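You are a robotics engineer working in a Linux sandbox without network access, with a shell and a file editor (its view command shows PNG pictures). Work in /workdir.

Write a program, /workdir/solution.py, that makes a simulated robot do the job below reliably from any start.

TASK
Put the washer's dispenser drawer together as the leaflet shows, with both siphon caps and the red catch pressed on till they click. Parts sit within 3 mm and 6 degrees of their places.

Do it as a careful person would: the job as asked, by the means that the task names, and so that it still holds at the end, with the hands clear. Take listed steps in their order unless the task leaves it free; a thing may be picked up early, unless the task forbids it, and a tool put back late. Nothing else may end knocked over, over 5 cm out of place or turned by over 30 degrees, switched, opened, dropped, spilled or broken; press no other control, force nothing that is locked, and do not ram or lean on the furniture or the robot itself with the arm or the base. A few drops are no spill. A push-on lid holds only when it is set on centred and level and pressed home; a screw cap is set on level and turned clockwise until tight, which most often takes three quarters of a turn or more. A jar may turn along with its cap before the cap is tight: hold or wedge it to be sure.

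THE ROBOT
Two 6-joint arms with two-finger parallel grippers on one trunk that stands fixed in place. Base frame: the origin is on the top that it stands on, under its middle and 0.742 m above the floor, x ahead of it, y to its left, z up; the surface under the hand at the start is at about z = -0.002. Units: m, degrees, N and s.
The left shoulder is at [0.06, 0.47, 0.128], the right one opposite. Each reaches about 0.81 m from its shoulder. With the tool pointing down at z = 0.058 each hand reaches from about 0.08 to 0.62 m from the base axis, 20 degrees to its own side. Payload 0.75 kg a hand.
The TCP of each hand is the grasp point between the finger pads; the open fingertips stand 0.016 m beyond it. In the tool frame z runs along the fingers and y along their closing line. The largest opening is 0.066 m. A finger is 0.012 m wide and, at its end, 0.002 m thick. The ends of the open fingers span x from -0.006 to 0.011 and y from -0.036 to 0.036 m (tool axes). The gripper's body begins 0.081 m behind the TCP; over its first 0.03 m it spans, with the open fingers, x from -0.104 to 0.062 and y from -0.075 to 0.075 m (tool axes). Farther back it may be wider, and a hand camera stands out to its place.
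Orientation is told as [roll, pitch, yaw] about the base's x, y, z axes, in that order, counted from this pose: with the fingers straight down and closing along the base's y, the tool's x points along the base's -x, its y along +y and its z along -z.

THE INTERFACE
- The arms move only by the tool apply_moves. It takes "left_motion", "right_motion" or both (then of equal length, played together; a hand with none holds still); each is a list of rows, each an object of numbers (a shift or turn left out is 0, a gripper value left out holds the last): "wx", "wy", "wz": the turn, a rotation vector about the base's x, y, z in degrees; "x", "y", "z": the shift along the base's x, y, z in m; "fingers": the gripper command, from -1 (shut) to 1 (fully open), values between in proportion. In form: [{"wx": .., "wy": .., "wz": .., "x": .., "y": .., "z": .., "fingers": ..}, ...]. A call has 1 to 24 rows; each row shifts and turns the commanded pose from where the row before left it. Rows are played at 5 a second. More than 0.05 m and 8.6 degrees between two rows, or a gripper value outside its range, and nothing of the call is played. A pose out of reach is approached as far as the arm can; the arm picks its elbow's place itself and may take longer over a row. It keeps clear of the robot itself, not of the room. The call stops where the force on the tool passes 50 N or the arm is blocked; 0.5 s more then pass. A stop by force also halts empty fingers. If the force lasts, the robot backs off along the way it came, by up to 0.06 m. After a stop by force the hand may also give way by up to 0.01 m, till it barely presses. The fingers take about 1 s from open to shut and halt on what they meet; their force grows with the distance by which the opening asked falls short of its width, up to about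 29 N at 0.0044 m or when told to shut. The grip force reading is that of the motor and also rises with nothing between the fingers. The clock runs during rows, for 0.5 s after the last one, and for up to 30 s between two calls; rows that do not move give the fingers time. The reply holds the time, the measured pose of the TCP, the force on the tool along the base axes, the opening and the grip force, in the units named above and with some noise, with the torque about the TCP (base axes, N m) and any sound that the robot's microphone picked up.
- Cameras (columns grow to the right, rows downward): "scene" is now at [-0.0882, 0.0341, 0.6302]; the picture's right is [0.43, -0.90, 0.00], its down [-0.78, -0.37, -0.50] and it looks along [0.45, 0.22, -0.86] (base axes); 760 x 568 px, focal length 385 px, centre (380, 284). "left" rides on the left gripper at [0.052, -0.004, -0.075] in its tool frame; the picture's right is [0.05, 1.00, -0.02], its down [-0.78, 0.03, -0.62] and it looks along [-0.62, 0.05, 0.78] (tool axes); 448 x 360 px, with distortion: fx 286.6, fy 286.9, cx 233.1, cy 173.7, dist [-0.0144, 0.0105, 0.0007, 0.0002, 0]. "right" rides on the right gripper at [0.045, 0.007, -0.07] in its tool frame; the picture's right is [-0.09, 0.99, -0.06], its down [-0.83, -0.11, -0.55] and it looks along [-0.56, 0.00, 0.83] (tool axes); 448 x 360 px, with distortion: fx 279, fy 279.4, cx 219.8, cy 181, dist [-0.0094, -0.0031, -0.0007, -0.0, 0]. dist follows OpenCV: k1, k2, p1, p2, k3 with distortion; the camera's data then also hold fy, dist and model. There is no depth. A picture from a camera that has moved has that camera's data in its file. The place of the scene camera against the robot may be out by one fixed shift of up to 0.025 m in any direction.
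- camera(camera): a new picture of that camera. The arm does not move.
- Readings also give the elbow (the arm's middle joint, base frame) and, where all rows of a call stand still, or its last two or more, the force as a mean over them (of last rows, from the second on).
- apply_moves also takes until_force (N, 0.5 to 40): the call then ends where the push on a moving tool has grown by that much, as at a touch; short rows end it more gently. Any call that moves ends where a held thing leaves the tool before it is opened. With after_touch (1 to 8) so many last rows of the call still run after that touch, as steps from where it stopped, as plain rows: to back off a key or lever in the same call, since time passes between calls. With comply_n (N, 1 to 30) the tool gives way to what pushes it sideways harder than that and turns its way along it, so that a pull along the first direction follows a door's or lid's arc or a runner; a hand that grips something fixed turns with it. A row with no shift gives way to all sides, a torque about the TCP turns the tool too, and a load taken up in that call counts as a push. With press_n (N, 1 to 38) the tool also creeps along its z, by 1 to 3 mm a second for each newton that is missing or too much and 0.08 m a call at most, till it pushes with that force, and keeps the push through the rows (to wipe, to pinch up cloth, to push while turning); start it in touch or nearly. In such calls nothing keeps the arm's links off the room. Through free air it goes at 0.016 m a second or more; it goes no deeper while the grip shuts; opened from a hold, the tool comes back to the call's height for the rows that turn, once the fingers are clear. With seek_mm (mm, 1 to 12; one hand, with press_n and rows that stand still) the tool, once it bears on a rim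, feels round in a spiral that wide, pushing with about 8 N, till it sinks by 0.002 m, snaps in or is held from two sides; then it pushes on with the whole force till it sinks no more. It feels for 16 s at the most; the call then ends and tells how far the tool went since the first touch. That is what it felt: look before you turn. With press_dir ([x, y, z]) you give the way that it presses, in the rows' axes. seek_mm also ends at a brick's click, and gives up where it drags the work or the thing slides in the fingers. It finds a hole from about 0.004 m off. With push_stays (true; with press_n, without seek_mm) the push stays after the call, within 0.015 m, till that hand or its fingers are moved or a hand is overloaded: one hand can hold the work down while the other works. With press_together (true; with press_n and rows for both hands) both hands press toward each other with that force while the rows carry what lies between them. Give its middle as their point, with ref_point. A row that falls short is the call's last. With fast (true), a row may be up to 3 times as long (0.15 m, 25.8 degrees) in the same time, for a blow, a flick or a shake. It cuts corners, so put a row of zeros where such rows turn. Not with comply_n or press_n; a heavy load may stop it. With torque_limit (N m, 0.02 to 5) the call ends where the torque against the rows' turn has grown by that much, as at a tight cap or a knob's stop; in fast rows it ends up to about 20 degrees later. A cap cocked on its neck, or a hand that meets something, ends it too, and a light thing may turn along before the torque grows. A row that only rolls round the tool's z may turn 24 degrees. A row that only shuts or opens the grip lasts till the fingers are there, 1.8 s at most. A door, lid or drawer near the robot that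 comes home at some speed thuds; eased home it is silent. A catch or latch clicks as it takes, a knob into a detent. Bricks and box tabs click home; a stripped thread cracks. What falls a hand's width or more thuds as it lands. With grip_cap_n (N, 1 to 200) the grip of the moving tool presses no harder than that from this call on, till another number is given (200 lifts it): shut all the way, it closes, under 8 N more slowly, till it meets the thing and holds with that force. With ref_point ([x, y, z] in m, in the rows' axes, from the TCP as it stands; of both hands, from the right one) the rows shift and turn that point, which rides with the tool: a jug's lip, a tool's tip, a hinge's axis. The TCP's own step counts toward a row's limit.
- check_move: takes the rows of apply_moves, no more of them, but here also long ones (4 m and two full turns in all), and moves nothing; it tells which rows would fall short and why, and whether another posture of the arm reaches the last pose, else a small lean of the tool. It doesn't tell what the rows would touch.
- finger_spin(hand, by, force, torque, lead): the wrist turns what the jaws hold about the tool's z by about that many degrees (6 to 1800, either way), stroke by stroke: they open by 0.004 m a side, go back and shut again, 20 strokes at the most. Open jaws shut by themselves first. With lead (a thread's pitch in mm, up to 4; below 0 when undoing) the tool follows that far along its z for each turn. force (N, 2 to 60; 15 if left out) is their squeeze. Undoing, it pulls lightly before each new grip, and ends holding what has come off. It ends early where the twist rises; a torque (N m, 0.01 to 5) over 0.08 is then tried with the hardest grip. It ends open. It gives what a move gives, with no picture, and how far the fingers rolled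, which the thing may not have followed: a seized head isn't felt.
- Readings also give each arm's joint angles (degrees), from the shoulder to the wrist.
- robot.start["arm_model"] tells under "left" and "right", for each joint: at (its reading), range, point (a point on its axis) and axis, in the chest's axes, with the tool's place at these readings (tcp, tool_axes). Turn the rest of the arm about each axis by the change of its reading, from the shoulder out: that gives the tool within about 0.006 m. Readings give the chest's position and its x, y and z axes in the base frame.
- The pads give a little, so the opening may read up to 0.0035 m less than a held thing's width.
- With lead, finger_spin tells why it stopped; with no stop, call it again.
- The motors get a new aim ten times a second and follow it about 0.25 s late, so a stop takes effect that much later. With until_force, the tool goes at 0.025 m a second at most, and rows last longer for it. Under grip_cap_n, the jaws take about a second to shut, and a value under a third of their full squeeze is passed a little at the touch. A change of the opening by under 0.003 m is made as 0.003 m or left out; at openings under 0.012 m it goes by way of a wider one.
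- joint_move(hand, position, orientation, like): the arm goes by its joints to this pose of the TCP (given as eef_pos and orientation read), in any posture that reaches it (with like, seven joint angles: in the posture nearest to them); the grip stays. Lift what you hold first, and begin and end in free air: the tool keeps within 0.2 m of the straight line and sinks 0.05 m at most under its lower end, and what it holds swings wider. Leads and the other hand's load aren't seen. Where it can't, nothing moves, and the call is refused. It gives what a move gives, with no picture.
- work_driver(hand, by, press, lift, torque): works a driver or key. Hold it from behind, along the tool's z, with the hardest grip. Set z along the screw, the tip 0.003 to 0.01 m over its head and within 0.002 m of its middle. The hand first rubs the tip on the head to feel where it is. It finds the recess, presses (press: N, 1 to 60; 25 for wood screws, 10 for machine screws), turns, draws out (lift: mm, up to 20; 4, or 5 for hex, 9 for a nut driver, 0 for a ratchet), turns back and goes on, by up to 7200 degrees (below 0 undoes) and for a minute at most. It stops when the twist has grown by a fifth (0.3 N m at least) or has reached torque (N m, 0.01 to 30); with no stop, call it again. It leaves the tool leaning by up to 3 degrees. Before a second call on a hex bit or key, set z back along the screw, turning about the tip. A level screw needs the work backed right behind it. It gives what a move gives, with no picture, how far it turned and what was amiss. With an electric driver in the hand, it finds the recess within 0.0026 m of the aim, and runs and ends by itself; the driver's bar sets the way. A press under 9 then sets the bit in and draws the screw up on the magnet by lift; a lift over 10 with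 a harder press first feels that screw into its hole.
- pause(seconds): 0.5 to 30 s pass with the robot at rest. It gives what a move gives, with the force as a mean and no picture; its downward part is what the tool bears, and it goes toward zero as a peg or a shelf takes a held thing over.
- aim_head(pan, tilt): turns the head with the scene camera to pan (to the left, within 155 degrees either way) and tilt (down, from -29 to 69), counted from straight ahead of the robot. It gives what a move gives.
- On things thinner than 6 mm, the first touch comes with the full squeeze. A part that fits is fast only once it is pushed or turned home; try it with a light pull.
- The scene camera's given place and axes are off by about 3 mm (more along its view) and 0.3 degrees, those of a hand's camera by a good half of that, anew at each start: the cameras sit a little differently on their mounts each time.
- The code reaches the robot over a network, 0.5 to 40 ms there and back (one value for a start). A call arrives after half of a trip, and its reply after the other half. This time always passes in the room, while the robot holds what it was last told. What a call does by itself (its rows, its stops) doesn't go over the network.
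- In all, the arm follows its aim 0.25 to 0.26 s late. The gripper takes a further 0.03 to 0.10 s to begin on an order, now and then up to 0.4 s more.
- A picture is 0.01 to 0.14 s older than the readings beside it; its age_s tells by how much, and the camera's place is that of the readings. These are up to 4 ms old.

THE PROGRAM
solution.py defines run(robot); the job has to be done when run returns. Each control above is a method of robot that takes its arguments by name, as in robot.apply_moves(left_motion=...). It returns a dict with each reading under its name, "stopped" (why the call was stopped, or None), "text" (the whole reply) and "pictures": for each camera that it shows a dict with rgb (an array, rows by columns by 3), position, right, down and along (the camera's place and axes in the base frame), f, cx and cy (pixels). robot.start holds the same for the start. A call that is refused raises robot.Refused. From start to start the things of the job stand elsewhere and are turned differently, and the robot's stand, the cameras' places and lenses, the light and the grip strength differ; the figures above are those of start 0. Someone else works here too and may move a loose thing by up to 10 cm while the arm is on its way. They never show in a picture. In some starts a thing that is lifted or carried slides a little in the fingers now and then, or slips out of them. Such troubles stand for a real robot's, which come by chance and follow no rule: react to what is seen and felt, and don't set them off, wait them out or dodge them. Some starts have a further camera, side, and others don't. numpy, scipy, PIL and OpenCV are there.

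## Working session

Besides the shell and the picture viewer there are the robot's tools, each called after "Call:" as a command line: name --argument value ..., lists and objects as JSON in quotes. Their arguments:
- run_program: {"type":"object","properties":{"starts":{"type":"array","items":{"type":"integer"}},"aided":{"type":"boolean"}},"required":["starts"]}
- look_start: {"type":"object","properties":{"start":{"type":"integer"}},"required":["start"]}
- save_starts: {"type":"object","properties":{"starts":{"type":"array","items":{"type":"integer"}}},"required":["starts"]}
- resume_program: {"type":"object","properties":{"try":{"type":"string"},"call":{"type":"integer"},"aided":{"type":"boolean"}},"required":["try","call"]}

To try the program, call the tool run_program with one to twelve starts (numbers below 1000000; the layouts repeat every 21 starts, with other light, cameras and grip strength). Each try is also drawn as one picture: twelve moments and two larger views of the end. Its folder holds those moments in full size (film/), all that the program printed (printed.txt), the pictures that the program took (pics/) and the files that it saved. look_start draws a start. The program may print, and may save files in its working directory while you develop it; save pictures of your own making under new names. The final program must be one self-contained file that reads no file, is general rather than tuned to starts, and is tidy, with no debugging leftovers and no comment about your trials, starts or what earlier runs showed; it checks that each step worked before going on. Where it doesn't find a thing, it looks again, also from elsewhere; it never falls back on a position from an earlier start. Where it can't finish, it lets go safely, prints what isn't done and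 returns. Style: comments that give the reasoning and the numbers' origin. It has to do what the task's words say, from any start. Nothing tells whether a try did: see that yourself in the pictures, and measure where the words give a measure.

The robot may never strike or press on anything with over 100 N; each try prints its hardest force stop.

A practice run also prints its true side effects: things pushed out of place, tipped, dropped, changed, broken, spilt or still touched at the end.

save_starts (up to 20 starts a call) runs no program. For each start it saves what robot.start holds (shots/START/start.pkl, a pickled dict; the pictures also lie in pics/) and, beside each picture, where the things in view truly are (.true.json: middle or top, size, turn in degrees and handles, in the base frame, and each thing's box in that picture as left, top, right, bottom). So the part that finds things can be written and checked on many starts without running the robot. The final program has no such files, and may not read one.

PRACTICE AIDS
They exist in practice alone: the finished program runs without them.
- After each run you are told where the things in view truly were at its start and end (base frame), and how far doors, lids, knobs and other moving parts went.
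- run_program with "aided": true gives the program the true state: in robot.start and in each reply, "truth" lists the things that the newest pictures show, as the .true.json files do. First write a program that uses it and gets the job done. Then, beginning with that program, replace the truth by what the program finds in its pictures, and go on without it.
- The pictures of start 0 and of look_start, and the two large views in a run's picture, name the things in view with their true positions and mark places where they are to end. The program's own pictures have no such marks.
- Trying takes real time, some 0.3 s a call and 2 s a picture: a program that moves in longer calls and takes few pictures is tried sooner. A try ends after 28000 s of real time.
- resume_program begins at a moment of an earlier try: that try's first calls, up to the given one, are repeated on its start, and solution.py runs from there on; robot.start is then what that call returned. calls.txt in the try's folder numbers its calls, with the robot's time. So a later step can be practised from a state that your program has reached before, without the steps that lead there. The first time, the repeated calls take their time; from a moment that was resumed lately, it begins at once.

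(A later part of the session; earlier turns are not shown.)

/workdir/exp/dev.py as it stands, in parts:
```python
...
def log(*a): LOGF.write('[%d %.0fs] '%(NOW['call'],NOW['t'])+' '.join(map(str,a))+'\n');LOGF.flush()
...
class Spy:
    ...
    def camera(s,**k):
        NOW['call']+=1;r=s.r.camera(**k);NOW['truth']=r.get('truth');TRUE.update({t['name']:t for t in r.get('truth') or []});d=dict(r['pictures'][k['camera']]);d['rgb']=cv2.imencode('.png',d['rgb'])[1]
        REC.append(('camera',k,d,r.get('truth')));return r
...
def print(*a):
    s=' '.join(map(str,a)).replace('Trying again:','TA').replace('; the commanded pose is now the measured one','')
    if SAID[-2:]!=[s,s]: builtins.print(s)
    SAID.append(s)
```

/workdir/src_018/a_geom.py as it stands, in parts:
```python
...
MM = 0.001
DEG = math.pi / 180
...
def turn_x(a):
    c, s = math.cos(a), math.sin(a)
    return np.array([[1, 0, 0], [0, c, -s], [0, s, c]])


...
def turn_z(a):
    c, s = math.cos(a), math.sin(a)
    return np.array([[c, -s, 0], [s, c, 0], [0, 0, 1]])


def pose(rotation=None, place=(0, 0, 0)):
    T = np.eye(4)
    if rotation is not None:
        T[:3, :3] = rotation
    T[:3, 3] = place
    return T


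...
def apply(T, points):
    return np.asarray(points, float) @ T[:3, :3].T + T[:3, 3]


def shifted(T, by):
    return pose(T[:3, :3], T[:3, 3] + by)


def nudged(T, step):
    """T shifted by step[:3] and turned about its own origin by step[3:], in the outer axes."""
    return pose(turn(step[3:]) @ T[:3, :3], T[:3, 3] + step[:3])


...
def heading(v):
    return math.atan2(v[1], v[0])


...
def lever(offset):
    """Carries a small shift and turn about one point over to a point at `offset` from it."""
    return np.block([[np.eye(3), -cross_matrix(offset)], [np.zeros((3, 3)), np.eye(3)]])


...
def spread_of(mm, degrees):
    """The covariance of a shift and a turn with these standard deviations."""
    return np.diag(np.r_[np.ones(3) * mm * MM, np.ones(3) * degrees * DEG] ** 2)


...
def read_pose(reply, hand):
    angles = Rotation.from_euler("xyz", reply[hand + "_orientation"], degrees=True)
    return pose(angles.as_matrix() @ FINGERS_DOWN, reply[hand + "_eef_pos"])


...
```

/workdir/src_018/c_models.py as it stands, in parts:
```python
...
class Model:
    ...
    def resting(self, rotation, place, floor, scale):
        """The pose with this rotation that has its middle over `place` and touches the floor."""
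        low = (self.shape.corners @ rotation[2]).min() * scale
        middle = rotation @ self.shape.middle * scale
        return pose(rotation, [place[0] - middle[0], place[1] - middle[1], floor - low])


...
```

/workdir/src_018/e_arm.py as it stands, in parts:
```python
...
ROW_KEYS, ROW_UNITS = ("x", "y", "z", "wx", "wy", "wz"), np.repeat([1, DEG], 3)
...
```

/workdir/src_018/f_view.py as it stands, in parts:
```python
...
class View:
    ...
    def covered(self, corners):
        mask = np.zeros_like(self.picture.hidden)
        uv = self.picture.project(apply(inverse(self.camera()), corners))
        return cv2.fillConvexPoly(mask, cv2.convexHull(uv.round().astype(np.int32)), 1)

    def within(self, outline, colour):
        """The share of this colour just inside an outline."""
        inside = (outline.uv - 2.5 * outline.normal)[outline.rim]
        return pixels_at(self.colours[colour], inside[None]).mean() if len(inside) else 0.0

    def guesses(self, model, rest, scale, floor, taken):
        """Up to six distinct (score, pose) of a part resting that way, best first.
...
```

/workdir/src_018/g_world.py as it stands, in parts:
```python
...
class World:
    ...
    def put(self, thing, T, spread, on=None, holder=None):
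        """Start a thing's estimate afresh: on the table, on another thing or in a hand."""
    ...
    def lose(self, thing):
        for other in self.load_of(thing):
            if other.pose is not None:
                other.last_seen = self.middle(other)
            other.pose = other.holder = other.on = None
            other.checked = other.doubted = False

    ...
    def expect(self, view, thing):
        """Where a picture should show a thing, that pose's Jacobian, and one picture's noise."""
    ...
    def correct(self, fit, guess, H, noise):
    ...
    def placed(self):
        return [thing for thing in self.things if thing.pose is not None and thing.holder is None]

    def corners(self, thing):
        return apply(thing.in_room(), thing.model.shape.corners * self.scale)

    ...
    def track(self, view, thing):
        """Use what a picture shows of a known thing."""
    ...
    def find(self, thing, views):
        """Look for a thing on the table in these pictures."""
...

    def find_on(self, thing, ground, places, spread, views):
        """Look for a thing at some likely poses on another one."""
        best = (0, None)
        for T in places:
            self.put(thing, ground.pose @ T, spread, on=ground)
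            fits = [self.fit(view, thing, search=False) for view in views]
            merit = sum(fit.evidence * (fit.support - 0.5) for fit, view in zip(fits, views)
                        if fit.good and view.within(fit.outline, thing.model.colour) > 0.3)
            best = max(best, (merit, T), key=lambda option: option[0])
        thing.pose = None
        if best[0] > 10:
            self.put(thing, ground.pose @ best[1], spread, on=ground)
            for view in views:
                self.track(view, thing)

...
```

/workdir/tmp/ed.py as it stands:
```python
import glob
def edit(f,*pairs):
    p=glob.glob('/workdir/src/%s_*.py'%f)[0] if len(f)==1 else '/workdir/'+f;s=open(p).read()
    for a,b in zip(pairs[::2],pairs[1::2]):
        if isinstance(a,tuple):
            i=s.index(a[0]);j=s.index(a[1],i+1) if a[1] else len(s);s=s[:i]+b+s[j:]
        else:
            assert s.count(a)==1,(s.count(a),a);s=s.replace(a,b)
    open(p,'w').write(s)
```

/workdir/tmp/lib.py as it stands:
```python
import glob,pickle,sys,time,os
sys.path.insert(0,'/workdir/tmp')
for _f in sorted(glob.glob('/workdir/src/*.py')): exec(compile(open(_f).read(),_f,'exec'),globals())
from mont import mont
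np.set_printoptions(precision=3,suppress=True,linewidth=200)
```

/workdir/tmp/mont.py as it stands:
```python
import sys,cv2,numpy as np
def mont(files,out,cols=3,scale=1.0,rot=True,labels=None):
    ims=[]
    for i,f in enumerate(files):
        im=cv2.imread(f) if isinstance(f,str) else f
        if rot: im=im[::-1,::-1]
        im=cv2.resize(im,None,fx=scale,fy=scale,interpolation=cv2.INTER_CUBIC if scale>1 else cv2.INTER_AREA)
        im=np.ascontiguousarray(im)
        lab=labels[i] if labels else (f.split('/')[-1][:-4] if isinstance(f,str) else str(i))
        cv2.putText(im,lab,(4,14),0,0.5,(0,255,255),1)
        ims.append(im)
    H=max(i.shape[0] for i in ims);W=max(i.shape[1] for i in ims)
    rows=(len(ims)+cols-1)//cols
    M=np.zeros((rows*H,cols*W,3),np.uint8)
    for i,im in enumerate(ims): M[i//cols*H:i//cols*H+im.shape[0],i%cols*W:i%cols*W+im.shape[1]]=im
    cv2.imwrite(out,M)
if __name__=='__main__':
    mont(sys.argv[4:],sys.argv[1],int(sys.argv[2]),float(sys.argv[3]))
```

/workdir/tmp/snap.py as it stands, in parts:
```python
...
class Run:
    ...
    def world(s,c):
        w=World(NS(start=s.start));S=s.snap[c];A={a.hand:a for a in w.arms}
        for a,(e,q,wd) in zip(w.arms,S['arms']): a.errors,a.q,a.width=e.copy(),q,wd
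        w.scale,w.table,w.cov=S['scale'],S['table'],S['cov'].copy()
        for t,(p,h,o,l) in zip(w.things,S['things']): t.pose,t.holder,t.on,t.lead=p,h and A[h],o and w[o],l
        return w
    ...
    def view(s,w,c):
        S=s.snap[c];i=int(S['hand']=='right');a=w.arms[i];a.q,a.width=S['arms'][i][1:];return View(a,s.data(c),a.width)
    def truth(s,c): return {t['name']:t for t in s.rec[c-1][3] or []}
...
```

```bash
cd /workdir && sed -n '61,84p;116,207p' runs/019_start6/log.txt | sed 's/ [0-9]*s\]  */] /; s/-0\.0/0/g' | cut -c1-110
```

```text
[78] STAND UP back
[78] PICK fascia right lean 10 at (251.6 -76.6 8.3) lead 1.3 s 0.931 table -3.7 expect w 12.9
[79] (11.0 -7.7 -62.0)(0.3 0.6 -0.3) F (-0.5 -0.1 2.5) w 66.0
[80] (8.0 14.9 -41.7)(0.2 0.3 -0.3) F (-0.1 2.2 2.3) w 66.0
[81] (8.1 15.2 -41.4)(0.2 0.2 0.0) F (-0.2 1.2 2.9) w 35.0
[82] look r drawer 0.63/334/1 fascia 0.92/490/1 sI 0.67/70/1 bI 0.89/86/0 gate 0.86/111/0 MISSED ['block']
[83] (5.0 8.0 -21.8)(0.3 0.2 0.1) F (-1.4 -4.4 2.7) w 35.0
[84] look r drawer 0.63/353/4 fascia 0.90/526/0 sI 0.87/61/0 bI 0.95/71/0 gate 0.86/118/0 MISSED ['block']
[85] (1.9 6.2 -14.7)(0.1 0.4 -0.1) F (-1.8 -3.2 1.6) w 35.0
[86] (1.1 3.9 -7.4)(0.0 0.2 -0.1) F (-1.1 -4.5 2.3) w 35.0
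[87] (1.3 1.0 -3.5)(0 0.1 0.3) F (-1.0 -4.7 0.3) w 35.0
[88] (1.0 -0.1 -0.8)(-0.1 0.1 0.1) F (-1.9 -4.6 2.2) w 35.0
[89] (1.5 -30.9 -10.4)(0.1 -0.1 0.0) F (-0.7 -0.3 -5.7) w 35.0
[90] (1.6 -31.5 -10.3)(0.2 -0.1 0.0) F (0.1 0.5 0.2) w 12.2
[91] (1.8 -39.1 -11.9)(-8.0 0.1 -1.4) F (-0.5 0.6 -4.6) w 12.2
[92] (2.1 -47.0 -10.8)(-15.7 0.3 -2.6) F (-1.5 -4.4 0.5) w 12.2
[93] (2.3 -53.8 -8.9)(-23.7 0.1 -4.0) F (-1.6 -5.5 0.9) w 12.2
[94] (0.5 -59.8 -5.8)(-32.0 0.2 -5.4) F (-1.4 -5.3 0.0) w 12.2
[95] (0.1 -64.4 -1.4)(-39.6 -0.2 -6.6) F (-1.5 -5.0 0.7) w 12.2
[96] (-0.4 -67.4 3.4)(-47.9 -0.1 -8.0) F (-2.9 -5.2 0.7) w 12.2
[100] look r drawer 0.88/776/1 fascia 0.88/573/6 
[100] STEP fascia 
[100] INSPECT fascia 4.1
[103] look r drawer 0.85/846/1 fascia 0.92/428/5 bI 0.93/410/1 
[134] STAND UP back
[134] PICK fascia left lean 10 at (97.1 264.7 8.5) lead 1.1 s 0.930 table -3.7 expect w 12.9
[135] (11.9 6.9 -61.2)(-0.1 0.2 -0.1) F (-0.8 5.7 0.7) w 66.0
[136] (9.0 -13.0 -41.7)(0 0.1 0.1) F (-0.4 0.6 2.0) w 66.0
[137] (8.9 -13.4 -41.4)(0.1 0.1 0.2) F (-0.1 -2.0 2.0) w 34.8
[138] look l fascia 0.95/506/3 sI 0.96/48/0 sC 0.87/110/0 
[139] (4.1 -10.2 -23.5)(0.1 -0.1 0.1) F (-0.1 -6.7 -2.9) w 34.8
[140] look l fascia 0.95/544/2 sC 0.86/118/0 
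[141] (2.7 -6.5 -16.3)(0.2 0 0.2) F (0.2 -7.0 -2.4) w 34.8
[142] (2.2 -4.0 -8.6)(0.3 -0.2 0.2) F (0.4 -6.2 -3.4) w 34.8
[143] (-0.3 -1.2 -4.3)(0.0 0 0.2) F (0.9 -6.0 -3.1) w 34.8
[144] (-0.3 -0.9 -1.9)(0.1 -0.1 -0.1) F (0.3 -6.2 -1.6) w 34.8
[145] (2.0 29.3 -10.0)(0.2 -0.1 -0.1) F (0.4 -6.1 -3.5) w 34.8
[146] (2.0 30.5 -10.3)(-0.1 0 0.1) F (0.7 -4.5 0.3) w 12.2
[147] (1.8 38.0 -11.7)(7.9 0.1 1.2) F (0.7 -5.2 1.2) w 12.2
[148] (1.5 46.4 -9.7)(15.4 0.1 2.5) F (0.9 -2.8 4.9) w 12.2
[149] (0.8 52.5 -8.8)(23.6 0.1 3.8) F (1.3 -1.2 6.8) w 12.4
[150] (0.0 58.9 -4.7)(31.8 0.2 4.7) F (0.5 -0.5 9.2) w 12.4
[151] (-0.3 61.9 -3.3)(40.7 0.3 5.8) F (0.5 0.5 12.6) w 13.2
[152] (-0.6 64.7 -2.1)(49.6 0.1 7.1) F (0.2 1.1 18.5) w 13.6
[156] look l fascia 0.51/355/7 sC 0.85/148/0 
[156] STEP fascia 
[156] INSPECT fascia 2.9
[159] look l drawer 0.78/346/1 sC 0.85/119/0 bC 0.90/97/0 MISSED ['fascia']
[162] look l bC 0.94/145/0 MISSED ['fascia']
[164] look l drawer 0.68/164/1 sC 0.83/71/2 bC 0.90/199/0 MISSED ['fascia']
[167] look l bC 0.94/42/0 MISSED ['fascia']
[167] lose fascia
[169] look l drawer 0.82/482/2 sC 0.87/90/0 bC 0.92/117/0 
[169] found fascia (95.8 259.9 8.7) up 00 lead 0.1 n 1
[169] INSPECT fascia 0.1
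[171] look l fascia 0.73/418/4 sC 0.88/136/1 bC 0.90/146/0 
[174] look l drawer 0.74/131/0 fascia 0.85/518/4 sC 0.83/112/1 bC 0.89/235/0 
[176] look l fascia 0.89/527/6 bC 0.86/235/0 
[176] STAND UP back
[176] PICK fascia left lean -10 at (95.8 259.9 8.8) lead 1.3 s 0.930 table -3.4 expect w 12.9
[177] (-13.3 -18.5 -70.8)(-0.3 0 0.0) F (-0.3 5.8 0.7) w 66.0
[178] (-8.1 16.7 -43.4)(-0.4 0.1 0.1) F (0.1 -1.1 3.3) w 66.0
[179] (-8.0 17.2 -42.4)(-0.2 0.1 0.1) F (-0.5 0.8 2.1) w 35.0
[180] look l fascia 0.81/366/2 
[181] (-3.9 9.2 -24.1)(-0.1 0.1 0.0) F (0.1 -6.1 -3.0) w 35.0
[182] look l fascia 0.88/443/1 
[183] (-2.9 6.5 -15.1)(0 0.1 0.1) F (0.4 -6.3 -1.9) w 35.0
[184] (-2.3 2.4 -6.3)(0.4 0.1 0) F (-0.5 -6.4 -2.6) w 35.0
[185] (-0.6 1.1 -2.6)(0.2 0.1 -0.2) F (0.8 -6.5 -3.1) w 35.2
[186] (-0.2 -1.0 -0.4)(0.0 0 -0.2) F (0.8 -6.1 -3.3) w 35.2
[187] (-1.6 -30.6 -9.9)(-0.3 0.1 -0.3) F (-0.5 -5.7 -3.3) w 35.0
[188] (-1.5 -31.3 -10.2)(-0.4 0.1 -0.3) F (0.4 -4.5 0.0) w 12.2
[189] (-0.9 -39.3 -10.5)(-8.0 0.1 1.0) F (1.9 -5.8 0.3) w 12.2
[190] (-1.1 -48.0 -9.0)(-16.0 0.1 2.2) F (2.1 -3.6 3.8) w 12.2
[191] (-0.9 -54.0 -7.4)(-24.2 0.1 3.2) F (1.4 -2.6 4.7) w 12.4
[192] (-1.0 -59.4 -5.5)(-32.6 0.0 4.5) F (2.5 -1.4 6.9) w 12.4
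[193] (-0.9 -62.6 -4.1)(-41.3 0.0 5.9) F (-0.4 -1.9 13.1) w 12.8
[194] TEXT stopped in row 5 (left hand): the held thing left the tool; the commanded pose is now the measured 
[194] TROUBLE stopped in row 5 (left hand): the held thing left the tool; the commanded pose is now the measur
[198] look l fascia 0.81/354/10 
[198] STEP fascia 
[198] INSPECT fascia 2.2
[201] look l fascia 0.83/507/8 sC 0.90/73/0 bC 0.90/146/0 
[201] STAND UP back
[201] PICK fascia left lean 0 at (96.0 259.6 9.0) lead 2.5 s 0.930 table -3.3 expect w 12.9
[203] (0.8 20.2 -73.5)(-0.6 0.4 0.4) F (-1.0 6.0 0.5) w 66.0
[204] (-0.7 -14.4 -45.4)(-0.5 0.3 0.2) F (-0.3 -2.0 2.5) w 66.0
[205] (-1.1 -14.5 -45.0)(-0.6 0.2 0.2) F (-0.6 -0.9 2.1) w 35.0
[206] look l fascia 0.94/480/7 sI 0.77/202/1 sC 0.87/100/0 
[207] (-2.0 -7.9 -25.2)(-0.6 0.4 -0.2) F (0.7 -7.2 -2.4) w 35.0
[208] look l fascia 0.94/528/5 sI 0.79/134/1 sC 0.85/109/0 
[209] (-0.8 -5.6 -14.5)(-0.3 0.0 -0.1) F (-0.5 -6.2 -3.4) w 35.0
[210] (0.2 -2.0 -7.9)(-0.1 -0.1 0.1) F (0.7 -6.7 -3.1) w 35.0
[211] (0.0 -0.1 -4.1)(-0.1 0.2 -0.2) F (0.7 -5.8 -2.8) w 35.0
[212] (0.3 0.5 -1.4)(0.0 0.1 0.5) F (0.9 -6.1 -2.2) w 35.0
[213] (0.7 32.4 -10.1)(0.0 -0.1 -0.1) F (0.2 -4.1 -3.1) w 35.0
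[214] (0.7 33.3 -10.0)(0.0 -0.1 -0.1) F (-0.3 -5.4 0.4) w 12.2
[215] (0.7 40.0 -10.7)(7.6 0.3 -0.2) F (-0.1 -3.9 2.6) w 12.2
[216] (1.1 47.2 -10.4)(16.0 0.1 -0.1) F (0.9 -4.3 3.3) w 12.2
[217] (1.5 53.4 -9.5)(24.4 0.1 -0.4) F (-1.1 -3.3 3.6) w 12.4
[218] (1.8 59.1 -6.9)(32.3 0.1 -0.4) F (-0.4 -1.3 9.1) w 12.2
[219] (2.4 63.3 -3.7)(41.2 0 -0.5) F (-2.7 1.4 13.6) w 12.6
[220] (2.6 65.8 -0.3)(49.9 -0.1 -0.4) F (-3.4 3.4 17.8) w 13.0
[224] look l sI 0.85/158/0 sC 0.86/125/0 MISSED ['fascia']
[224] STEP fascia 
[224] INSPECT fascia 3.1
[227] look l drawer 0.86/202/1 sC 0.87/119/0 bC 0.88/133/4 MISSED ['fascia']
[230] look l drawer 0.75/58/0 sC 0.89/208/1 bC 0.97/102/0 MISSED ['fascia']
[232] look l bC 0.87/193/0 MISSED ['fascia']
[235] look l drawer 0.63/438/1 sC 0.89/42/0 bC 0.90/50/0 MISSED ['fascia']
[235] lose fascia
[237] look l drawer 0.76/373/1 sI 0.77/80/0 sC 0.85/96/0 bC 0.78/35/0 
[237] found fascia (106.0 329.5 7.6) up 09 lead 0.7 n 1
[237] INSPECT fascia 0.7
[239] look l drawer 0.75/67/1 fascia 0.87/633/2 sC 0.86/131/0 bC 0.88/145/0 
[239] TROUBLE no grip takes the fascia to its place
```

```bash
cd /workdir && export OMP_NUM_THREADS=1 OPENBLAS_NUM_THREADS=1 && grep -n "look" runs/019_start15/log.txt | tail -42 | head -8 | cut -c1-140; grep -n "look" runs/019_start2/log.txt | tail -1| cut -c1-140; grep  "DROP" runs/019_start*/log.txt; cat tmp/show.py; cd tmp; python - <<'E'
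from snap import *
for r in('19_6','19_15','19_2'):
    R=Run(r);last=None
    for c in sorted(k for k in R.snap if k!='chk'):
        t=R.truth(c).get('fascia panel')
        if t and (t['centre'],t['tilt'])!=last: last=(t['centre'],t['tilt']);print(r,c,t['centre'],t['yaw'],t['tilt'])
E
```

```text
96:[114 184s]   look l drawer 0.83/117/0 fascia 0.90/686/1 sC 0.84/102/0 
98:[116 186s]   look l fascia 0.90/765/1 sC 0.83/108/0 
105:[123 195s]   look l fascia 0.85/587/0 
115:[130 204s]   look l drawer 0.74/756/0 block 0.72/164/1 gate 0.76/92/0 sC 0.75/110/0 
118:[132 207s]   look l drawer 0.82/717/0 fascia 0.84/489/0 block 0.67/322/1 gate 0.79/181/0 sC 0.73/126/0 
122:[135 210s]   look l drawer 0.86/534/0 fascia 0.85/639/1 block 0.77/243/4 gate 0.71/58/1 sC 0.79/119/2 
124:[137 212s]   look l drawer 0.88/441/0 fascia 0.84/717/1 block 0.82/245/3 sC 0.80/98/0 
131:[144 221s]   look l fascia 0.84/446/0 drawer 0.84/157/0 block 0.80/272/4 gate 0.71/31/0 sC 0.91/44/1 
177:[125 161s]   look l drawer 0.84/543/0 fascia 0.82/508/0 block 0.81/125/0 sC 0.94/103/0 MISSED ['bleach insert']
runs/019_start15/log.txt:[104 173s] DROP fascia (146.9 -8.9 81.6)
runs/019_start15/log.txt:[125 198s] DROP fascia (240.8 6.2 91.4)
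runs/019_start15/log.txt:[146 224s] DROP fascia (304.8 32.3 102.3)
runs/019_start2/log.txt:[52 89s] DROP fascia (162.4 240.9 117.9)
runs/019_start6/log.txt:[52 85s] DROP fascia (202.0 43.5 139.0)
runs/019_start6/log.txt:[120 215s] DROP fascia (200.9 128.2 116.3)
import sys,os
sys.path.insert(0,'/workdir/tmp')
from mont import mont
# usage: show.py cols scale run:call,call run:call
fs=[];labs=[]
for a in sys.argv[3:]:
    r,c=a.split(':');d=r if r[0]=='/' else 'runs/%03d_start%s'%(int(r.split('_')[0]),r.split('_')[1])
    for k in c.split(','): fs.append('%s/v%03d.jpg'%(d,int(k)));labs.append(r[-8:]+':'+k)
if os.path.exists('tmp/a.png'): os.remove('tmp/a.png')
mont(fs,'tmp/a.png',int(sys.argv[1]),float(sys.argv[2]),True,labs)
19_6 3 [0.201, -0.125, 0.029] -167.0 0
19_6 51 [0.201, -0.125, 0.064] -167.0 1
19_6 57 [0.249, -0.077, 0.009] 143.0 90
19_6 100 [0.263, -0.058, 0.029] 142.0 0
19_6 118 [0.263, -0.058, 0.062] 142.0 0
19_6 125 [0.098, 0.268, 0.009] 169.0 90
19_6 156 [0.098, 0.262, 0.009] 171.0 90
19_6 198 [0.098, 0.261, 0.009] 171.0 90
19_6 224 [0.108, 0.331, 0.008] 176.0 96
19_15 3 [0.168, -0.227, 0.034] -38.0 0
19_15 76 [0.168, -0.226, 0.069] -38.0 0
19_15 79 [0.127, -0.013, 0.057] 60.0 1
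19_15 88 [0.13, -0.011, 0.034] 60.0 0
19_15 102 [0.131, -0.011, 0.067] 60.0 0
19_15 109 [0.148, -0.013, 0.034] 60.0 0
19_15 123 [0.148, -0.013, 0.067] 60.0 0
19_15 130 [0.239, 0.007, 0.034] 71.0 0
19_15 144 [0.239, 0.007, 0.067] 71.0 0
19_15 151 [0.298, -0.041, 0.016] 55.0 73
19_2 3 [0.208, -0.021, 0.028] -122.0 0
19_2 51 [0.208, -0.021, 0.061] -122.0 0
19_2 57 [0.163, 0.302, 0.005] -174.0 96
```

```bash
cd /workdir && python tmp/show.py 3 .6 19_6:140,156,239 19_15:151 19_2:125,57
```

```text
(no output)
```

View /workdir/tmp/a.png

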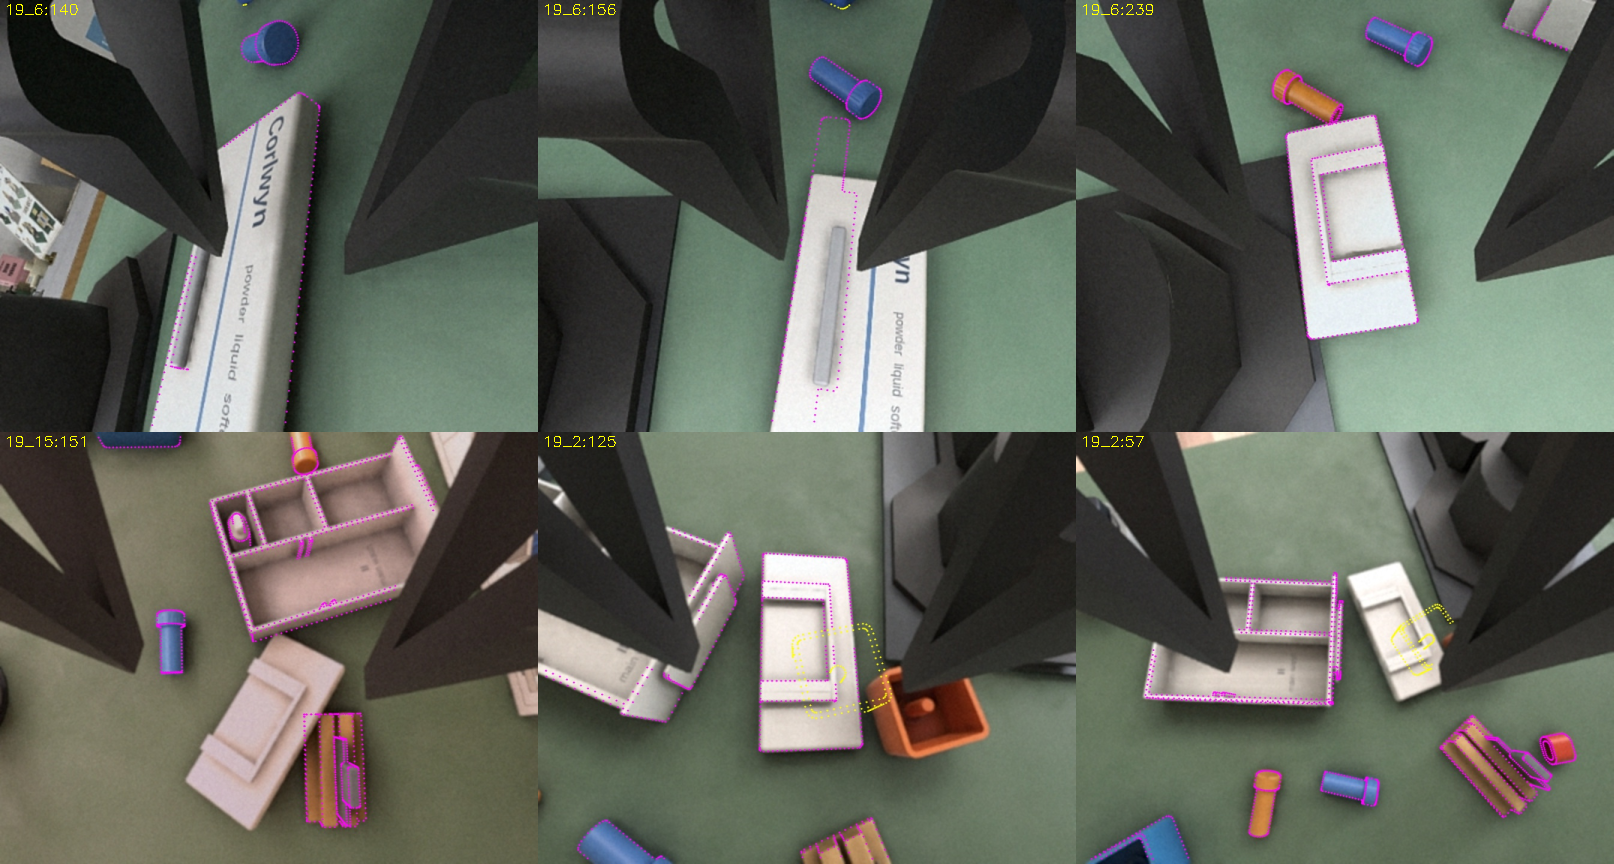

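```bash
cd /workdir/tmp && export OMP_NUM_THREADS=1 OPENBLAS_NUM_THREADS=1 && cat > carry.py <<'E'
from snap import *
for d in sorted(glob.glob('/workdir/runs/*')):
    n=int(d.split('/')[-1][:3])
    if not int(sys.argv[1])<=n<=int(sys.argv[2]) or not os.path.exists(d+'/log.txt'): continue
    L=open(d+'/log.txt').read()
    if 'PICK fascia' not in L: continue
    R=Run('%d_%s'%(n,d.split('start')[1]))
    for l in L.split('\n'):
        m=re.search(r'\[(\d+) .*PICK fascia (left|right) lean (\S+)',l)
        if not m: continue
        c,h=int(m[1]),m[2];held=False;tilt=0;turnsum=0;way=0;t0=None;end='';mx=0;mv=0
        for k in range(c,len(R.rec)):
            e=R.rec[k]
            if e[0]!='move': continue
            r=e[2];w=r[h+'_width']
            if not held:
                if w<.016: held=True;t0=r['t'];T=read_pose(r,h);g=r[h+'_grasp_force'];up=T[2,:3].copy()
                continue
            for row in e[1].get(h+'_motion',[]):
                v=np.array([row.get(x,0) for x in ROW_KEYS]);T=nudged(T,v*ROW_UNITS);tilt=max(tilt,math.acos(min(1,T[2,:3]@up))/DEG);turnsum+=np.linalg.norm(v[3:]);way+=np.linalg.norm(v[:3]);mx=max(mx,np.linalg.norm(v[3:]));mv=max(mv,np.linalg.norm(v[:3]))
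            if r['stopped'] and 'left the' in r['stopped'] or w<.008: end='LOST %s of %d w %.1f'%((r['stopped'] or '')[11:18],len(e[1].get(h+'_motion',[])),w*1e3);break
            if w>.017: break
        if t0: print(R.name,c,h[0],m[3],'grip %.0f dt %.0f way %.2f turn %.0f tilt %.0f max %.0f %.3f'%(g,r['t']-t0,way,turnsum,tilt,mx,mv),end)
E
python carry.py 11 18
```

```text
12_0 462 r 34 grip 29 dt 94 way 1.40 turn 298 tilt 29 max 8 0.024 
12_7 417 l 0 grip 33 dt 54 way 0.77 turn 126 tilt 4 max 7 0.027 
13_13 449 l 12 grip 22 dt 189 way 2.32 turn 625 tilt 18 max 8 0.022 
13_13 628 l 0 grip 22 dt 165 way 1.90 turn 539 tilt 10 max 8 0.018 
13_13 784 l 0 grip 22 dt 180 way 1.98 turn 517 tilt 7 max 8 0.018 
13_13 956 l 0 grip 22 dt 152 way 1.78 turn 494 tilt 11 max 8 0.018 
13_13 1105 l 0 grip 22 dt 158 way 1.81 turn 504 tilt 6 max 8 0.018 
13_17 492 r 0 grip 24 dt 15 way 0.51 turn 38 tilt 3 max 3 0.031 
13_17 498 r 0 grip 24 dt 15 way 0.51 turn 38 tilt 3 max 3 0.031 
13_17 523 l 0 grip 24 dt 135 way 2.34 turn 200 tilt 4 max 5 0.029 
13_17 651 l 0 grip 25 dt 115 way 1.62 turn 178 tilt 23 max 5 0.028 
13_19 374 r 24 grip 27 dt 29 way 0.73 turn 365 tilt 51 max 8 0.025 
13_19 404 l 0 grip 27 dt 246 way 3.10 turn 681 tilt 5 max 8 0.019 
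13_19 628 l 0 grip 27 dt 199 way 2.45 turn 386 tilt 3 max 8 0.020 
13_2 390 l 0 grip 33 dt 236 way 2.88 turn 478 tilt 7 max 8 0.026 
13_2 612 l 0 grip 33 dt 11 way 0.67 turn 203 tilt 5 max 8 0.022 LOST row 6 ( of 24 w 0.0
13_2 619 l 0 grip 33 dt 11 way 0.67 turn 203 tilt 5 max 8 0.022 LOST row 6 ( of 24 w 0.0
13_2 625 l 0 grip 33 dt 11 way 0.67 turn 203 tilt 5 max 8 0.022 LOST row 6 ( of 24 w 0.0
13_2 631 l 0 grip 33 dt 11 way 0.67 turn 203 tilt 5 max 8 0.022 LOST row 6 ( of 24 w 0.0
13_2 637 l 0 grip 33 dt 11 way 0.67 turn 203 tilt 5 max 8 0.022 LOST row 6 ( of 24 w 0.0
13_3 404 r 0 grip 33 dt 13 way 0.41 turn 32 tilt 2 max 3 0.029 
13_3 427 l 0 grip 33 dt 183 way 2.80 turn 300 tilt 4 max 7 0.030 
13_3 600 l 0 grip 33 dt 117 way 1.50 turn 199 tilt 6 max 7 0.026 
13_3 721 l 0 grip 33 dt 136 way 1.79 turn 215 tilt 5 max 7 0.027 
13_3 860 l 0 grip 33 dt 93 way 1.25 turn 167 tilt 7 max 8 0.026 
13_3 959 l 0 grip 33 dt 132 way 1.68 turn 213 tilt 6 max 7 0.027 
13_3 1097 l 0 grip 33 dt 121 way 2.10 turn 286 tilt 7 max 7 0.027 
13_8 407 r 0 grip 33 dt 14 way 0.28 turn 65 tilt 4 max 7 0.017 
13_8 433 l 34 grip 33 dt 103 way 1.60 turn 329 tilt 53 max 8 0.027 
14_13 37 l 12 grip 22 dt 149 way 1.54 turn 376 tilt 17 max 8 0.018 
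14_2 37 l 0 grip 33 dt 146 way 1.48 turn 216 tilt 12 max 7 0.028 
14_7 37 l 0 grip 33 dt 113 way 1.35 turn 209 tilt 11 max 7 0.027 
15_19 113 r -24 grip 27 dt 20 way 0.67 turn 23 tilt 2 max 2 0.030 
15_19 140 l 0 grip 27 dt 167 way 1.83 turn 409 tilt 2 max 8 0.022 
15_2 37 l 0 grip 33 dt 58 way 0.68 turn 115 tilt 6 max 7 0.028 LOST row 3 ( of 3 w 0.0
15_4 38 l 12 grip 33 dt 116 way 1.34 turn 202 tilt 6 max 8 0.021 
15_4 48 l 12 grip 33 dt 116 way 1.34 turn 202 tilt 6 max 8 0.021 
15_4 57 l 12 grip 33 dt 116 way 1.34 turn 202 tilt 6 max 8 0.021 
16_12 42 l -12 grip 23 dt 113 way 1.27 turn 84 tilt 6 max 3 0.029 
16_18 38 l 0 grip 29 dt 111 way 1.65 turn 165 tilt 3 max 5 0.030 
16_19 38 r -24 grip 27 dt 19 way 0.67 turn 24 tilt 5 max 2 0.032 
16_19 64 l 0 grip 27 dt 125 way 1.33 turn 353 tilt 2 max 8 0.019 
16_4 38 l 12 grip 33 dt 93 way 1.11 turn 170 tilt 7 max 8 0.022 
16_9 37 l -12 grip 33 dt 122 way 1.48 turn 271 tilt 11 max 8 0.022 
17_12 42 l -12 grip 24 dt 139 way 1.43 turn 99 tilt 2 max 1 0.029 
17_4 38 l 12 grip 33 dt 148 way 1.65 turn 236 tilt 7 max 8 0.022 
17_9 37 l -12 grip 33 dt 10 way 0.35 turn 160 tilt 11 max 8 0.022 LOST row 11  of 11 w 0.0
18_1 466 r -24 grip 31 dt 48 way 0.82 turn 56 tilt 4 max 2 0.031 
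18_10 404 r -24 grip 26 dt 57 way 0.93 turn 67 tilt 2 max 2 0.031 
18_13 430 l 12 grip 22 dt 56 way 0.73 turn 271 tilt 19 max 8 0.018 
18_15 447 r 0 grip 21 dt 2 way 0.04 turn 1 tilt 1 max 1 0.008 LOST row 7 ( of 7 w 0.0
18_15 463 r 0 grip 21 dt 5 way 0.30 turn 71 tilt 1 max 7 0.026 LOST row 10  of 15 w 0.0
18_2 396 l 0 grip 33 dt 63 way 0.68 turn 118 tilt 5 max 7 0.026 
18_3 388 r 0 grip 32 dt 17 way 0.43 turn 34 tilt 2 max 3 0.031 
18_3 414 l 0 grip 33 dt 54 way 0.75 turn 66 tilt 3 max 6 0.027 
18_4 384 l 12 grip 33 dt 60 way 0.64 turn 151 tilt 6 max 8 0.021 
18_4 400 l 12 grip 33 dt 60 way 0.64 turn 151 tilt 6 max 8 0.021 
18_5 442 r 0 grip 33 dt 18 way 0.55 turn 135 tilt 9 max 8 0.022 
18_5 467 l 0 grip 33 dt 61 way 1.01 turn 93 tilt 3 max 4 0.032 
18_6 360 r 34 grip 33 dt 6 way 0.39 turn 41 tilt 3 max 4 0.030 LOST row 12  of 20 w 0.0
18_9 464 l -12 grip 33 dt 59 way 0.65 turn 199 tilt 11 max 8 0.022 
```

```bash
cd /workdir && cat src/f_view.py && sed -n 95,204p src/d_picture.py
```

```text
# ----------------------------------------------------------------------------------------
# Colours, and first guesses from them
# ----------------------------------------------------------------------------------------

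CELL = 2 * MM
MAP_CORNER, MAP_SIZE = np.array([-0.16, -0.72]), np.array([440, 760])  # all that the hands reach
MAP_XY = np.stack(np.meshgrid(*map(np.arange, MAP_SIZE)), -1) * CELL + MAP_CORNER


def cells_of(points):
    return ((points[..., :2] - MAP_CORNER) / CELL).round().astype(np.int32)


def ramp(value, low, high):
    return np.clip((value - low) / (high - low), 0, 1)


class View:
    """A picture with the joint readings that it was taken at."""

    def __init__(self, arm, data, width):
        self.arm, self.picture = arm, Picture(data)
        q = arm.chain.joints(self.picture.told @ inverse(arm.bracket))
        self.q = arm.q if q is None else q
        for solid in finger_solids(width):
            self.picture.hide(apply(inverse(arm.mount()), solid), 4)
        self.fits, self.missed = {}, set()

    def camera(self):
        return self.arm.tool(self.q) @ self.arm.mount()

    def colours(self):
        """How far each pixel is of each colour, from 0 to 1.

        Light and camera tint the whole picture, so hues are taken relative to the green
        table's: the commonest one, with a strong preference for the greener.
        """
        logs = np.log(cv2.GaussianBlur(self.picture.rgb.astype(np.float32), (0, 0), 1.0) + 8)
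        hue = logs[..., ::2] - logs[..., 1:2]
        lit = (self.picture.hidden == 0) & (logs[..., 1] > 4)
        bins = np.linspace(-0.9, 0.3, 61)
        counts = np.histogram2d(*hue[lit][::5].T, (bins, bins))[0]
        votes = ndimage.gaussian_filter(counts, 1.0) * np.exp(-7 * np.add.outer(bins[1:], bins[1:]))
        votes *= np.abs(np.subtract.outer(bins[1:], bins[1:])) < 0.36
        mode = bins[list(np.unravel_index(votes.argmax(), votes.shape))] + 0.01
        table = lit & (np.abs(hue - mode).max(2) < 0.05)
        if not table.any():
            table = ~table
        red, blue = np.moveaxis(hue - np.median(hue[table], axis=0), 2, 0)
        light = logs[..., 1] - np.median(logs[table, 1])
        result = {"blue": ramp(blue - 0.6 * red, 0.2, 0.4), "orange": ramp(red - 0.6 * blue, 0.35, 0.65),
                  "wood": ramp(red - 0.6 * blue, 0.2, 0.4)}
        plain = 1 - np.maximum(result["blue"], result["wood"])
        pale = red + 0.7 * blue
        result["white"] = plain * ramp(pale + 0.15 * light, 0.08, 0.2) * ramp(light, -0.6, -0.3)
        result["grey"] = plain * ramp(pale, 0.1, 0.22) * ramp(light, 0.55, 0.3)
        result["table"] = ramp(np.abs(blue - red), 0.26, 0.14) * ramp(pale + 0.15 * light.clip(0), 0.2, 0.1)
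        return result

    def from_above(self, image, height):
        """An image of this view laid on the map, as if all that it shows were at that height."""
        coarse = MAP_XY[4::8, 4::8] - CELL / 2
        points = apply(inverse(self.camera()), np.dstack([coarse, np.full(coarse.shape[:2], height)]))
        uv = cv2.resize(self.picture.project(points).astype(np.float32), tuple(MAP_SIZE))
        return pixels_at(np.float32(image * (self.picture.hidden == 0)), uv)

    def covered(self, corners):
        mask = np.zeros_like(self.picture.hidden)
        uv = self.picture.project(apply(inverse(self.camera()), corners))
        return cv2.fillConvexPoly(mask, cv2.convexHull(uv.round().astype(np.int32)), 1)

    def within(self, outline, colour):
        """The share of this colour just inside an outline."""
        inside = (outline.uv - 2.5 * outline.normal)[outline.rim]
        return pixels_at(self.colours[colour], inside[None]).mean() if len(inside) else 0.0

    def guesses(self, model, rest, scale, floor, taken):
        """Up to six distinct (score, pose) of a part resting that way, best first.

        A silhouette scores 1 if it is filled with the part's colour and ringed by the table's.
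        """
        eye, corners = self.camera()[:3, 3], model.shape.corners * scale
        size = np.linalg.norm(np.ptp(corners, axis=0))
        height, half = floor + np.ptp(corners @ rest[2]) / 2, int(0.8 * size / CELL) + 6
        paint = self.from_above(self.colours[model.colour] * ~taken, height)
        signed = np.pad(paint - self.from_above(self.colours["table"], height), half)
        patches = cv2.morphologyEx(np.uint8(paint > 0.5), cv2.MORPH_CLOSE, np.ones((5, 5)))
        _, _, boxes, middles = cv2.connectedComponentsWithStats(patches)
        found, distinct = [], []
        for (x, y, wide, high, area), middle in zip(boxes[1:], middles[1:] * CELL + MAP_CORNER):
            if area * CELL ** 2 < 0.06 * size ** 2:
                continue
            for yaw in range(0, 360, 10 if size > 0.1 else 15):
                rotation = turn_z(yaw * DEG) @ rest
                rays = apply(model.resting(rotation, middle, floor, scale), corners) - eye
                shadow = eye + rays * (height - eye[2]) / np.minimum(rays[:, 2:], -MM)
                inner = np.zeros((2 * half + 1,) * 2, np.float32)
                cells = np.int32((shadow[:, :2] - middle) / CELL + half + 0.5)
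                cv2.fillConvexPoly(inner, cv2.convexHull(cells), 1)
                ring = cv2.dilate(inner, np.ones((9, 9))) - inner
                match = cv2.matchTemplate(signed[y:y + high + 2 * half, x:x + wide + 2 * half],
                                          inner / (inner.sum() + 1) - ring / (ring.sum() + 1), cv2.TM_CCORR)
                _, score, _, at = cv2.minMaxLoc(match / 2)
                found.append((score, model.resting(rotation, MAP_XY[y + at[1], x + at[0]], floor, scale)))
        for score, T in sorted(found, key=lambda guess: -guess[0]):
            if score > 0.3 and len(distinct) < 6 \
                    and not any(model.alike(T, U, 0.015, 25 * DEG) for _, U in distinct):
                distinct.append((score, T))
        return distinct

        def drawn(way):
            return (picture.project(points + way @ T[:3, :3].T * 1e-5) - self.uv) * 1e5

        along = drawn(shape.along[index])
        self.length = np.linalg.norm(along, axis=1) * shape.length[index] * scale * thin
        self.normal = unit(along[:, ::-1] * [1, -1])
        u, v = shape.normals[index, 0], shape.normals[index, 1]
        contour = front[index, 0] != front[index, 1]
        beyond = shape.points[index] + unit(u + v) * 0.3 * MM
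        self.rim = contour & ~shape.blocks(beyond, -unit(sight[index]), np.full(len(index), 1.0))
        top = (shape.normals[index, :, 2] > 0.9) & (facing[index] > 0.1)
        self.lit = ~self.rim & top.any(1) & (model.lit > 0)
        outward = np.where(contour[:, None], u + v, np.where(top[:, :1], v, u))
        self.normal *= np.where(np.sum(drawn(outward) * self.normal, 1) < 0, -1, 1)[:, None]
        # Other creases and steps show only faintly, and either way round.
        self.weight = self.length * np.where(self.rim, 1.0, np.where(self.lit, model.lit, model.faint))
        self.paints, self.picture = model.paints, picture

    def response(self, uv, blur):
        """How well the picture at uv (samples x trials x 2) shows each sample's edge."""
        dx, dy = (pixels_at(slope, uv) for slope in self.picture.slopes(blur))
        normal = self.normal.astype(np.float32)
        fall = -(dx * normal[:, None, :1] + dy * normal[:, None, 1:])
        result = fall @ BRIGHTER.astype(np.float32)
        faint = ~self.rim & ~self.lit
        result[faint] = np.abs(result[faint])
        result[self.rim] = (fall[self.rim] @ self.paints.T).max(2)
        return np.maximum(result, 0)

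    def best_shift(self, reach, blur=2.0):
        """The shift within `reach` pixels that lays the outline best on the picture's edges."""
        steps = np.arange(-(reach // 2.5), reach // 2.5 + 1) * 2.5
        shifts = np.array([(a, b) for a in steps for b in steps if math.hypot(a, b) <= reach])
        strength = self.response(self.uv[:, None] + shifts, blur)
        score = self.weight @ (strength / (strength + 0.15)) / self.weight.sum()
        score *= 1 - 0.15 * np.sum(shifts ** 2, 1) / reach ** 2
        return shifts[score.argmax()], score.max()

    def matches(self, reach, blur):
        """Offset along each normal to the likeliest edge, and that edge's strength."""
        steps = np.arange(-reach - 1, reach + 1.01, 0.5)
        r = self.response(self.uv[:, None] + self.normal[:, None] * steps[:, None], blur)
        before, here, after = r[:, :-4], r[:, 2:-2], r[:, 4:]
        peak = (here >= r[:, 1:-3]) & (here > r[:, 3:-1])
        merit = peak * here / (here + 0.25) * np.exp(-(steps[2:-2] / reach) ** 2)
        n, k = np.arange(len(r)), merit.argmax(1)
        bend = np.minimum(before[n, k] - 2 * here[n, k] + after[n, k], -1e-6)
        offset = steps[k + 2] + np.clip((before[n, k] - after[n, k]) / (2 * bend), -0.5, 0.5)
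        return offset, here[n, k] * peak[n, k]


class Fit:
    """A model's pose in the camera's frame, found by pulling its edges onto the picture's.

    `spread` is the covariance of the guess (shift, turn; camera's axes). Afterwards `support`
    is the part of the outline that lies on edges, `evidence` its length in pixels, and
    `information` and `pull` are the picture's normal equations at `pose`.
    """

    NOISE = 0.35     # pixels, for each STRETCH pixels of edge: neighbours err alike
    STRETCH = 20.0

    def __init__(self, picture, model, scale, guess, spread, others=(), start=None,
                 reaches=(7, 5, 3, 2, 2)):
        self.pose = guess if start is None else start
        self.support = self.evidence = self.share = 0.0
        stiffness = np.linalg.inv(spread)
        for reach in reaches:
            outline = Outline(picture, model, scale, self.pose, others, 2 if reach > 4 else 1)
            if len(outline.uv) < 8:
                self.support = self.evidence = 0.0
                return
            offset, strength = outline.matches(reach, 1.3 if reach > 4 else 0.7)
            aims = outline.uv + outline.normal * offset[:, None]
            clear = strength ** 2 / (strength ** 2 + 0.06 ** 2)
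            for width in (reach, reach / 2, reach / 3, reach / 3):
                points = apply(self.pose, outline.points)
                miss = np.sum((aims - picture.project(points)) * outline.normal, 1)
                side = outline.normal * picture.focal / points[:, 2:]
                move = np.c_[side, -np.sum(side * points[:, :2], 1) / points[:, 2]]
                J = np.c_[move, np.cross(points - self.pose[:3, 3], move)]
                slack = 0.4 + width + 0.25 * MM * picture.focal[0] / points[:, 2]
                agree = clear / (1 + (miss / slack) ** 2) ** 2
                w = outline.weight * agree / (self.STRETCH * self.NOISE ** 2)
                self.information, pull = J.T @ (J * w[:, None]), J.T @ (w * miss)
                step = np.linalg.solve(self.information + stiffness,
                                       pull + stiffness @ difference(guess, self.pose))
                self.pose, self.pull = nudged(self.pose, step), pull - self.information @ step
        self.outline, self.aims, self.agree = outline, aims, agree
        self.evidence, self.share = outline.weight @ agree, outline.share
        self.support = self.evidence / outline.weight.sum()
        away = difference(self.pose, guess)
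        self.surprise = away @ stiffness @ away


def search_fit(picture, model, scale, guess, spread, others=()):
    """A fit from a guess that may be many pixels off: slide the whole outline first."""
    middle = apply(guess, model.shape.middle * scale)
    lever = np.c_[np.eye(3), -cross_matrix(middle - guess[:3, 3])]
    to_pixels = picture.focal[:, None] / middle[2] * np.c_[np.eye(2), -middle[:2] / middle[2]] @ lever
    scatter = to_pixels @ spread @ to_pixels.T
    reach = min(3 * math.sqrt(np.linalg.eigvalsh(scatter)[1]), 60)
    start = guess
    if reach > 5:
        outline = Outline(picture, model, scale, guess, others, 2)
        if len(outline.uv) >= 8:
            shift = outline.best_shift(reach)[0]
            start = nudged(guess, spread @ to_pixels.T @ np.linalg.solve(scatter + np.eye(2), shift))
    return Fit(picture, model, scale, guess, spread, others, start)
```

```bash
cd /workdir/tmp && export OMP_NUM_THREADS=1 OPENBLAS_NUM_THREADS=1 && cat > e1.py <<'E'
from ed import edit
edit('g','''    def find_on(self''','''    def find_propped(self, thing, view):
        """A flat part that has fallen may lean on something, or lie on top of the drawer. Take
        that to be so if it fits this picture clearly better than what was found on the table."""
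        model, eye, drawer = thing.model, view.camera()[:3, 3], self["drawer"]
        flat = view.fits.get(thing) if thing.pose is not None else None
        before, best = (thing.pose, thing.on, self.cov.copy()), (max(0.7, flat.support + 0.1 if flat else 0),)
        taken = view.covered(self.corners(drawer)) > 0
        for rest in model.rests[1:]:
            starts = [(T, 0) for _, T in view.guesses(model, rest, self.scale, self.table, taken)[:2]]
            starts += [(model.resting(turn_z(yaw * DEG) @ rest, self.middle(drawer), self.table + 0.05, self.scale), 0.04)
                       for yaw in range(0, 360, 15) if drawer in view.fits and not flat]
            for (T, rise), tilt in itertools.product(starts, [(0, 0), (20, 0), (-20, 0), (40, 0), (-40, 0), (0, 15), (0, -15)]):
                middle = apply(T, model.shape.middle * self.scale)
                T = model.resting(T[:3, :3] @ turn_x(tilt[0] * DEG) @ turn_z(tilt[1] * DEG), middle, self.table + rise, self.scale)
                moved = apply(T, model.shape.middle * self.scale)
                T = shifted(T, (eye - middle) * [1, 1, 0] * (moved - middle)[2] / (eye - middle)[2])
                about = lever(-T[:3, :3] @ model.shape.middle)
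                spread = about @ spread_of((20, 20, 10) if rise else 8, 10) @ about.T
                self.put(thing, T, spread)
                fit = self.fit(view, thing, search=bool(rise))
                if fit.good and fit.share > 0.6 and fit.support > best[0] and view.within(fit.outline, model.colour) > 0.7:
                    best = (fit.support, T, spread, fit)
        thing.pose, thing.on, self.cov = before
        if best[1:]:
            self.put(thing, best[1], 4 * best[2])
            self.correct(best[3], *self.expect(view, thing))

    def find_on(self''')
E
python e1.py; cat > t3.py <<'E'
from snap import *
for a in sys.argv[1:]:
    r,c0,n=a.split(':');R=Run(r);o=[]
    for c in [k for k in sorted(k for k in R.snap if k!='chk') if k>=int(c0) and 'fascia panel' in R.truth(k)][:int(n)]:
        w=R.world(c);th=w['fascia'];w.lose(th);v=R.view(w,c);t=R.truth(c)['fascia panel']
        for x in w.placed(): w.track(v,x)
        def d(): return '-' if th.pose is None else '%s tilt %.0f y%.1f h%.0f s%.2f'%(np.round((w.middle(th)-t['centre'])/MM),math.acos(th.pose[2,2])/DEG,th.pose[2,1],heading(th.pose[:3,0])/DEG,w.fit(v,th).support)
        w.find(th,[v]);a=d();t0=time.time();w.find_propped(th,v);b=d()
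        print(r,c,t['tilt'],t['yaw'],'|',a,'|',b if a!=b else 'same','%.0fs'%(time.time()-t0))
E
python t3.py 19_15:151:12 & python t3.py 19_6:57:4 19_6:125:3 19_6:224:4 19_2:57:3 > o2; wait; cat o2
```

```text
19_15 151 73 55.0 | - | [ 48. 180.  48.] tilt 63 y-0.9 h-167 s0.81 12s
19_15 153 73 55.0 | - | [ 1.  1. -1.] tilt 74 y1.0 h55 s0.85 11s
19_15 155 73 55.0 | - | [ 2. -0. -6.] tilt 91 y-1.0 h55 s0.69 14s
19_15 157 73 55.0 | - | same 10s
19_15 159 73 55.0 | - | [ 1.  1. -0.] tilt 73 y1.0 h55 s0.76 7s
19_15 161 73 55.0 | - | same 9s
19_15 165 73 55.0 | - | [0. 1. 1.] tilt 73 y1.0 h55 s0.83 2s
19_15 168 73 55.0 | - | same 2s
19_15 170 73 55.0 | - | same 1s
19_15 172 73 55.0 | - | same 3s
19_15 175 73 55.0 | - | same 0s
19_15 178 73 55.0 | - | same 3s
19_6 57 90 143.0 | - | same 13s
19_6 59 90 143.0 | - | same 13s
19_6 61 90 143.0 | - | [ -0.  -5. -16.] tilt 80 y-1.0 h143 s0.84 13s
19_6 65 90 143.0 | - | same 8s
19_6 125 90 169.0 | - | same 9s
19_6 127 90 169.0 | - | [-2. -7. 14.] tilt 77 y-1.0 h172 s0.77 11s
19_6 129 90 169.0 | [-1. -3. -1.] tilt 90 y-1.0 h170 s0.88 | same 1s
19_6 224 96 176.0 | - | [ 10.  -1. -10.] tilt 102 y-1.0 h177 s0.85 1s
19_6 227 96 176.0 | [-2. -1. -0.] tilt 95 y1.0 h177 s0.84 | same 1s
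19_6 230 96 176.0 | [-1. -2. -0.] tilt 95 y1.0 h177 s0.78 | same 1s
19_6 232 96 176.0 | [-2. -1. -0.] tilt 95 y1.0 h177 s0.77 | same 1s
19_2 57 96 -174.0 | - | [   6. -156.   30.] tilt 95 y-1.0 h-107 s0.83 10s
19_2 59 96 -174.0 | - | [  -4. -179.   30.] tilt 90 y-1.0 h-107 s0.73 11s
19_2 61 96 -174.0 | [-4.  2.  2.] tilt 95 y1.0 h-174 s0.81 | same 1s
```

```bash
cd /workdir && python tmp/show.py 4 .45 19_6:57,59,61,65,125,127,224 19_15:155,157,161,168,170
```

```text
(no output)
```

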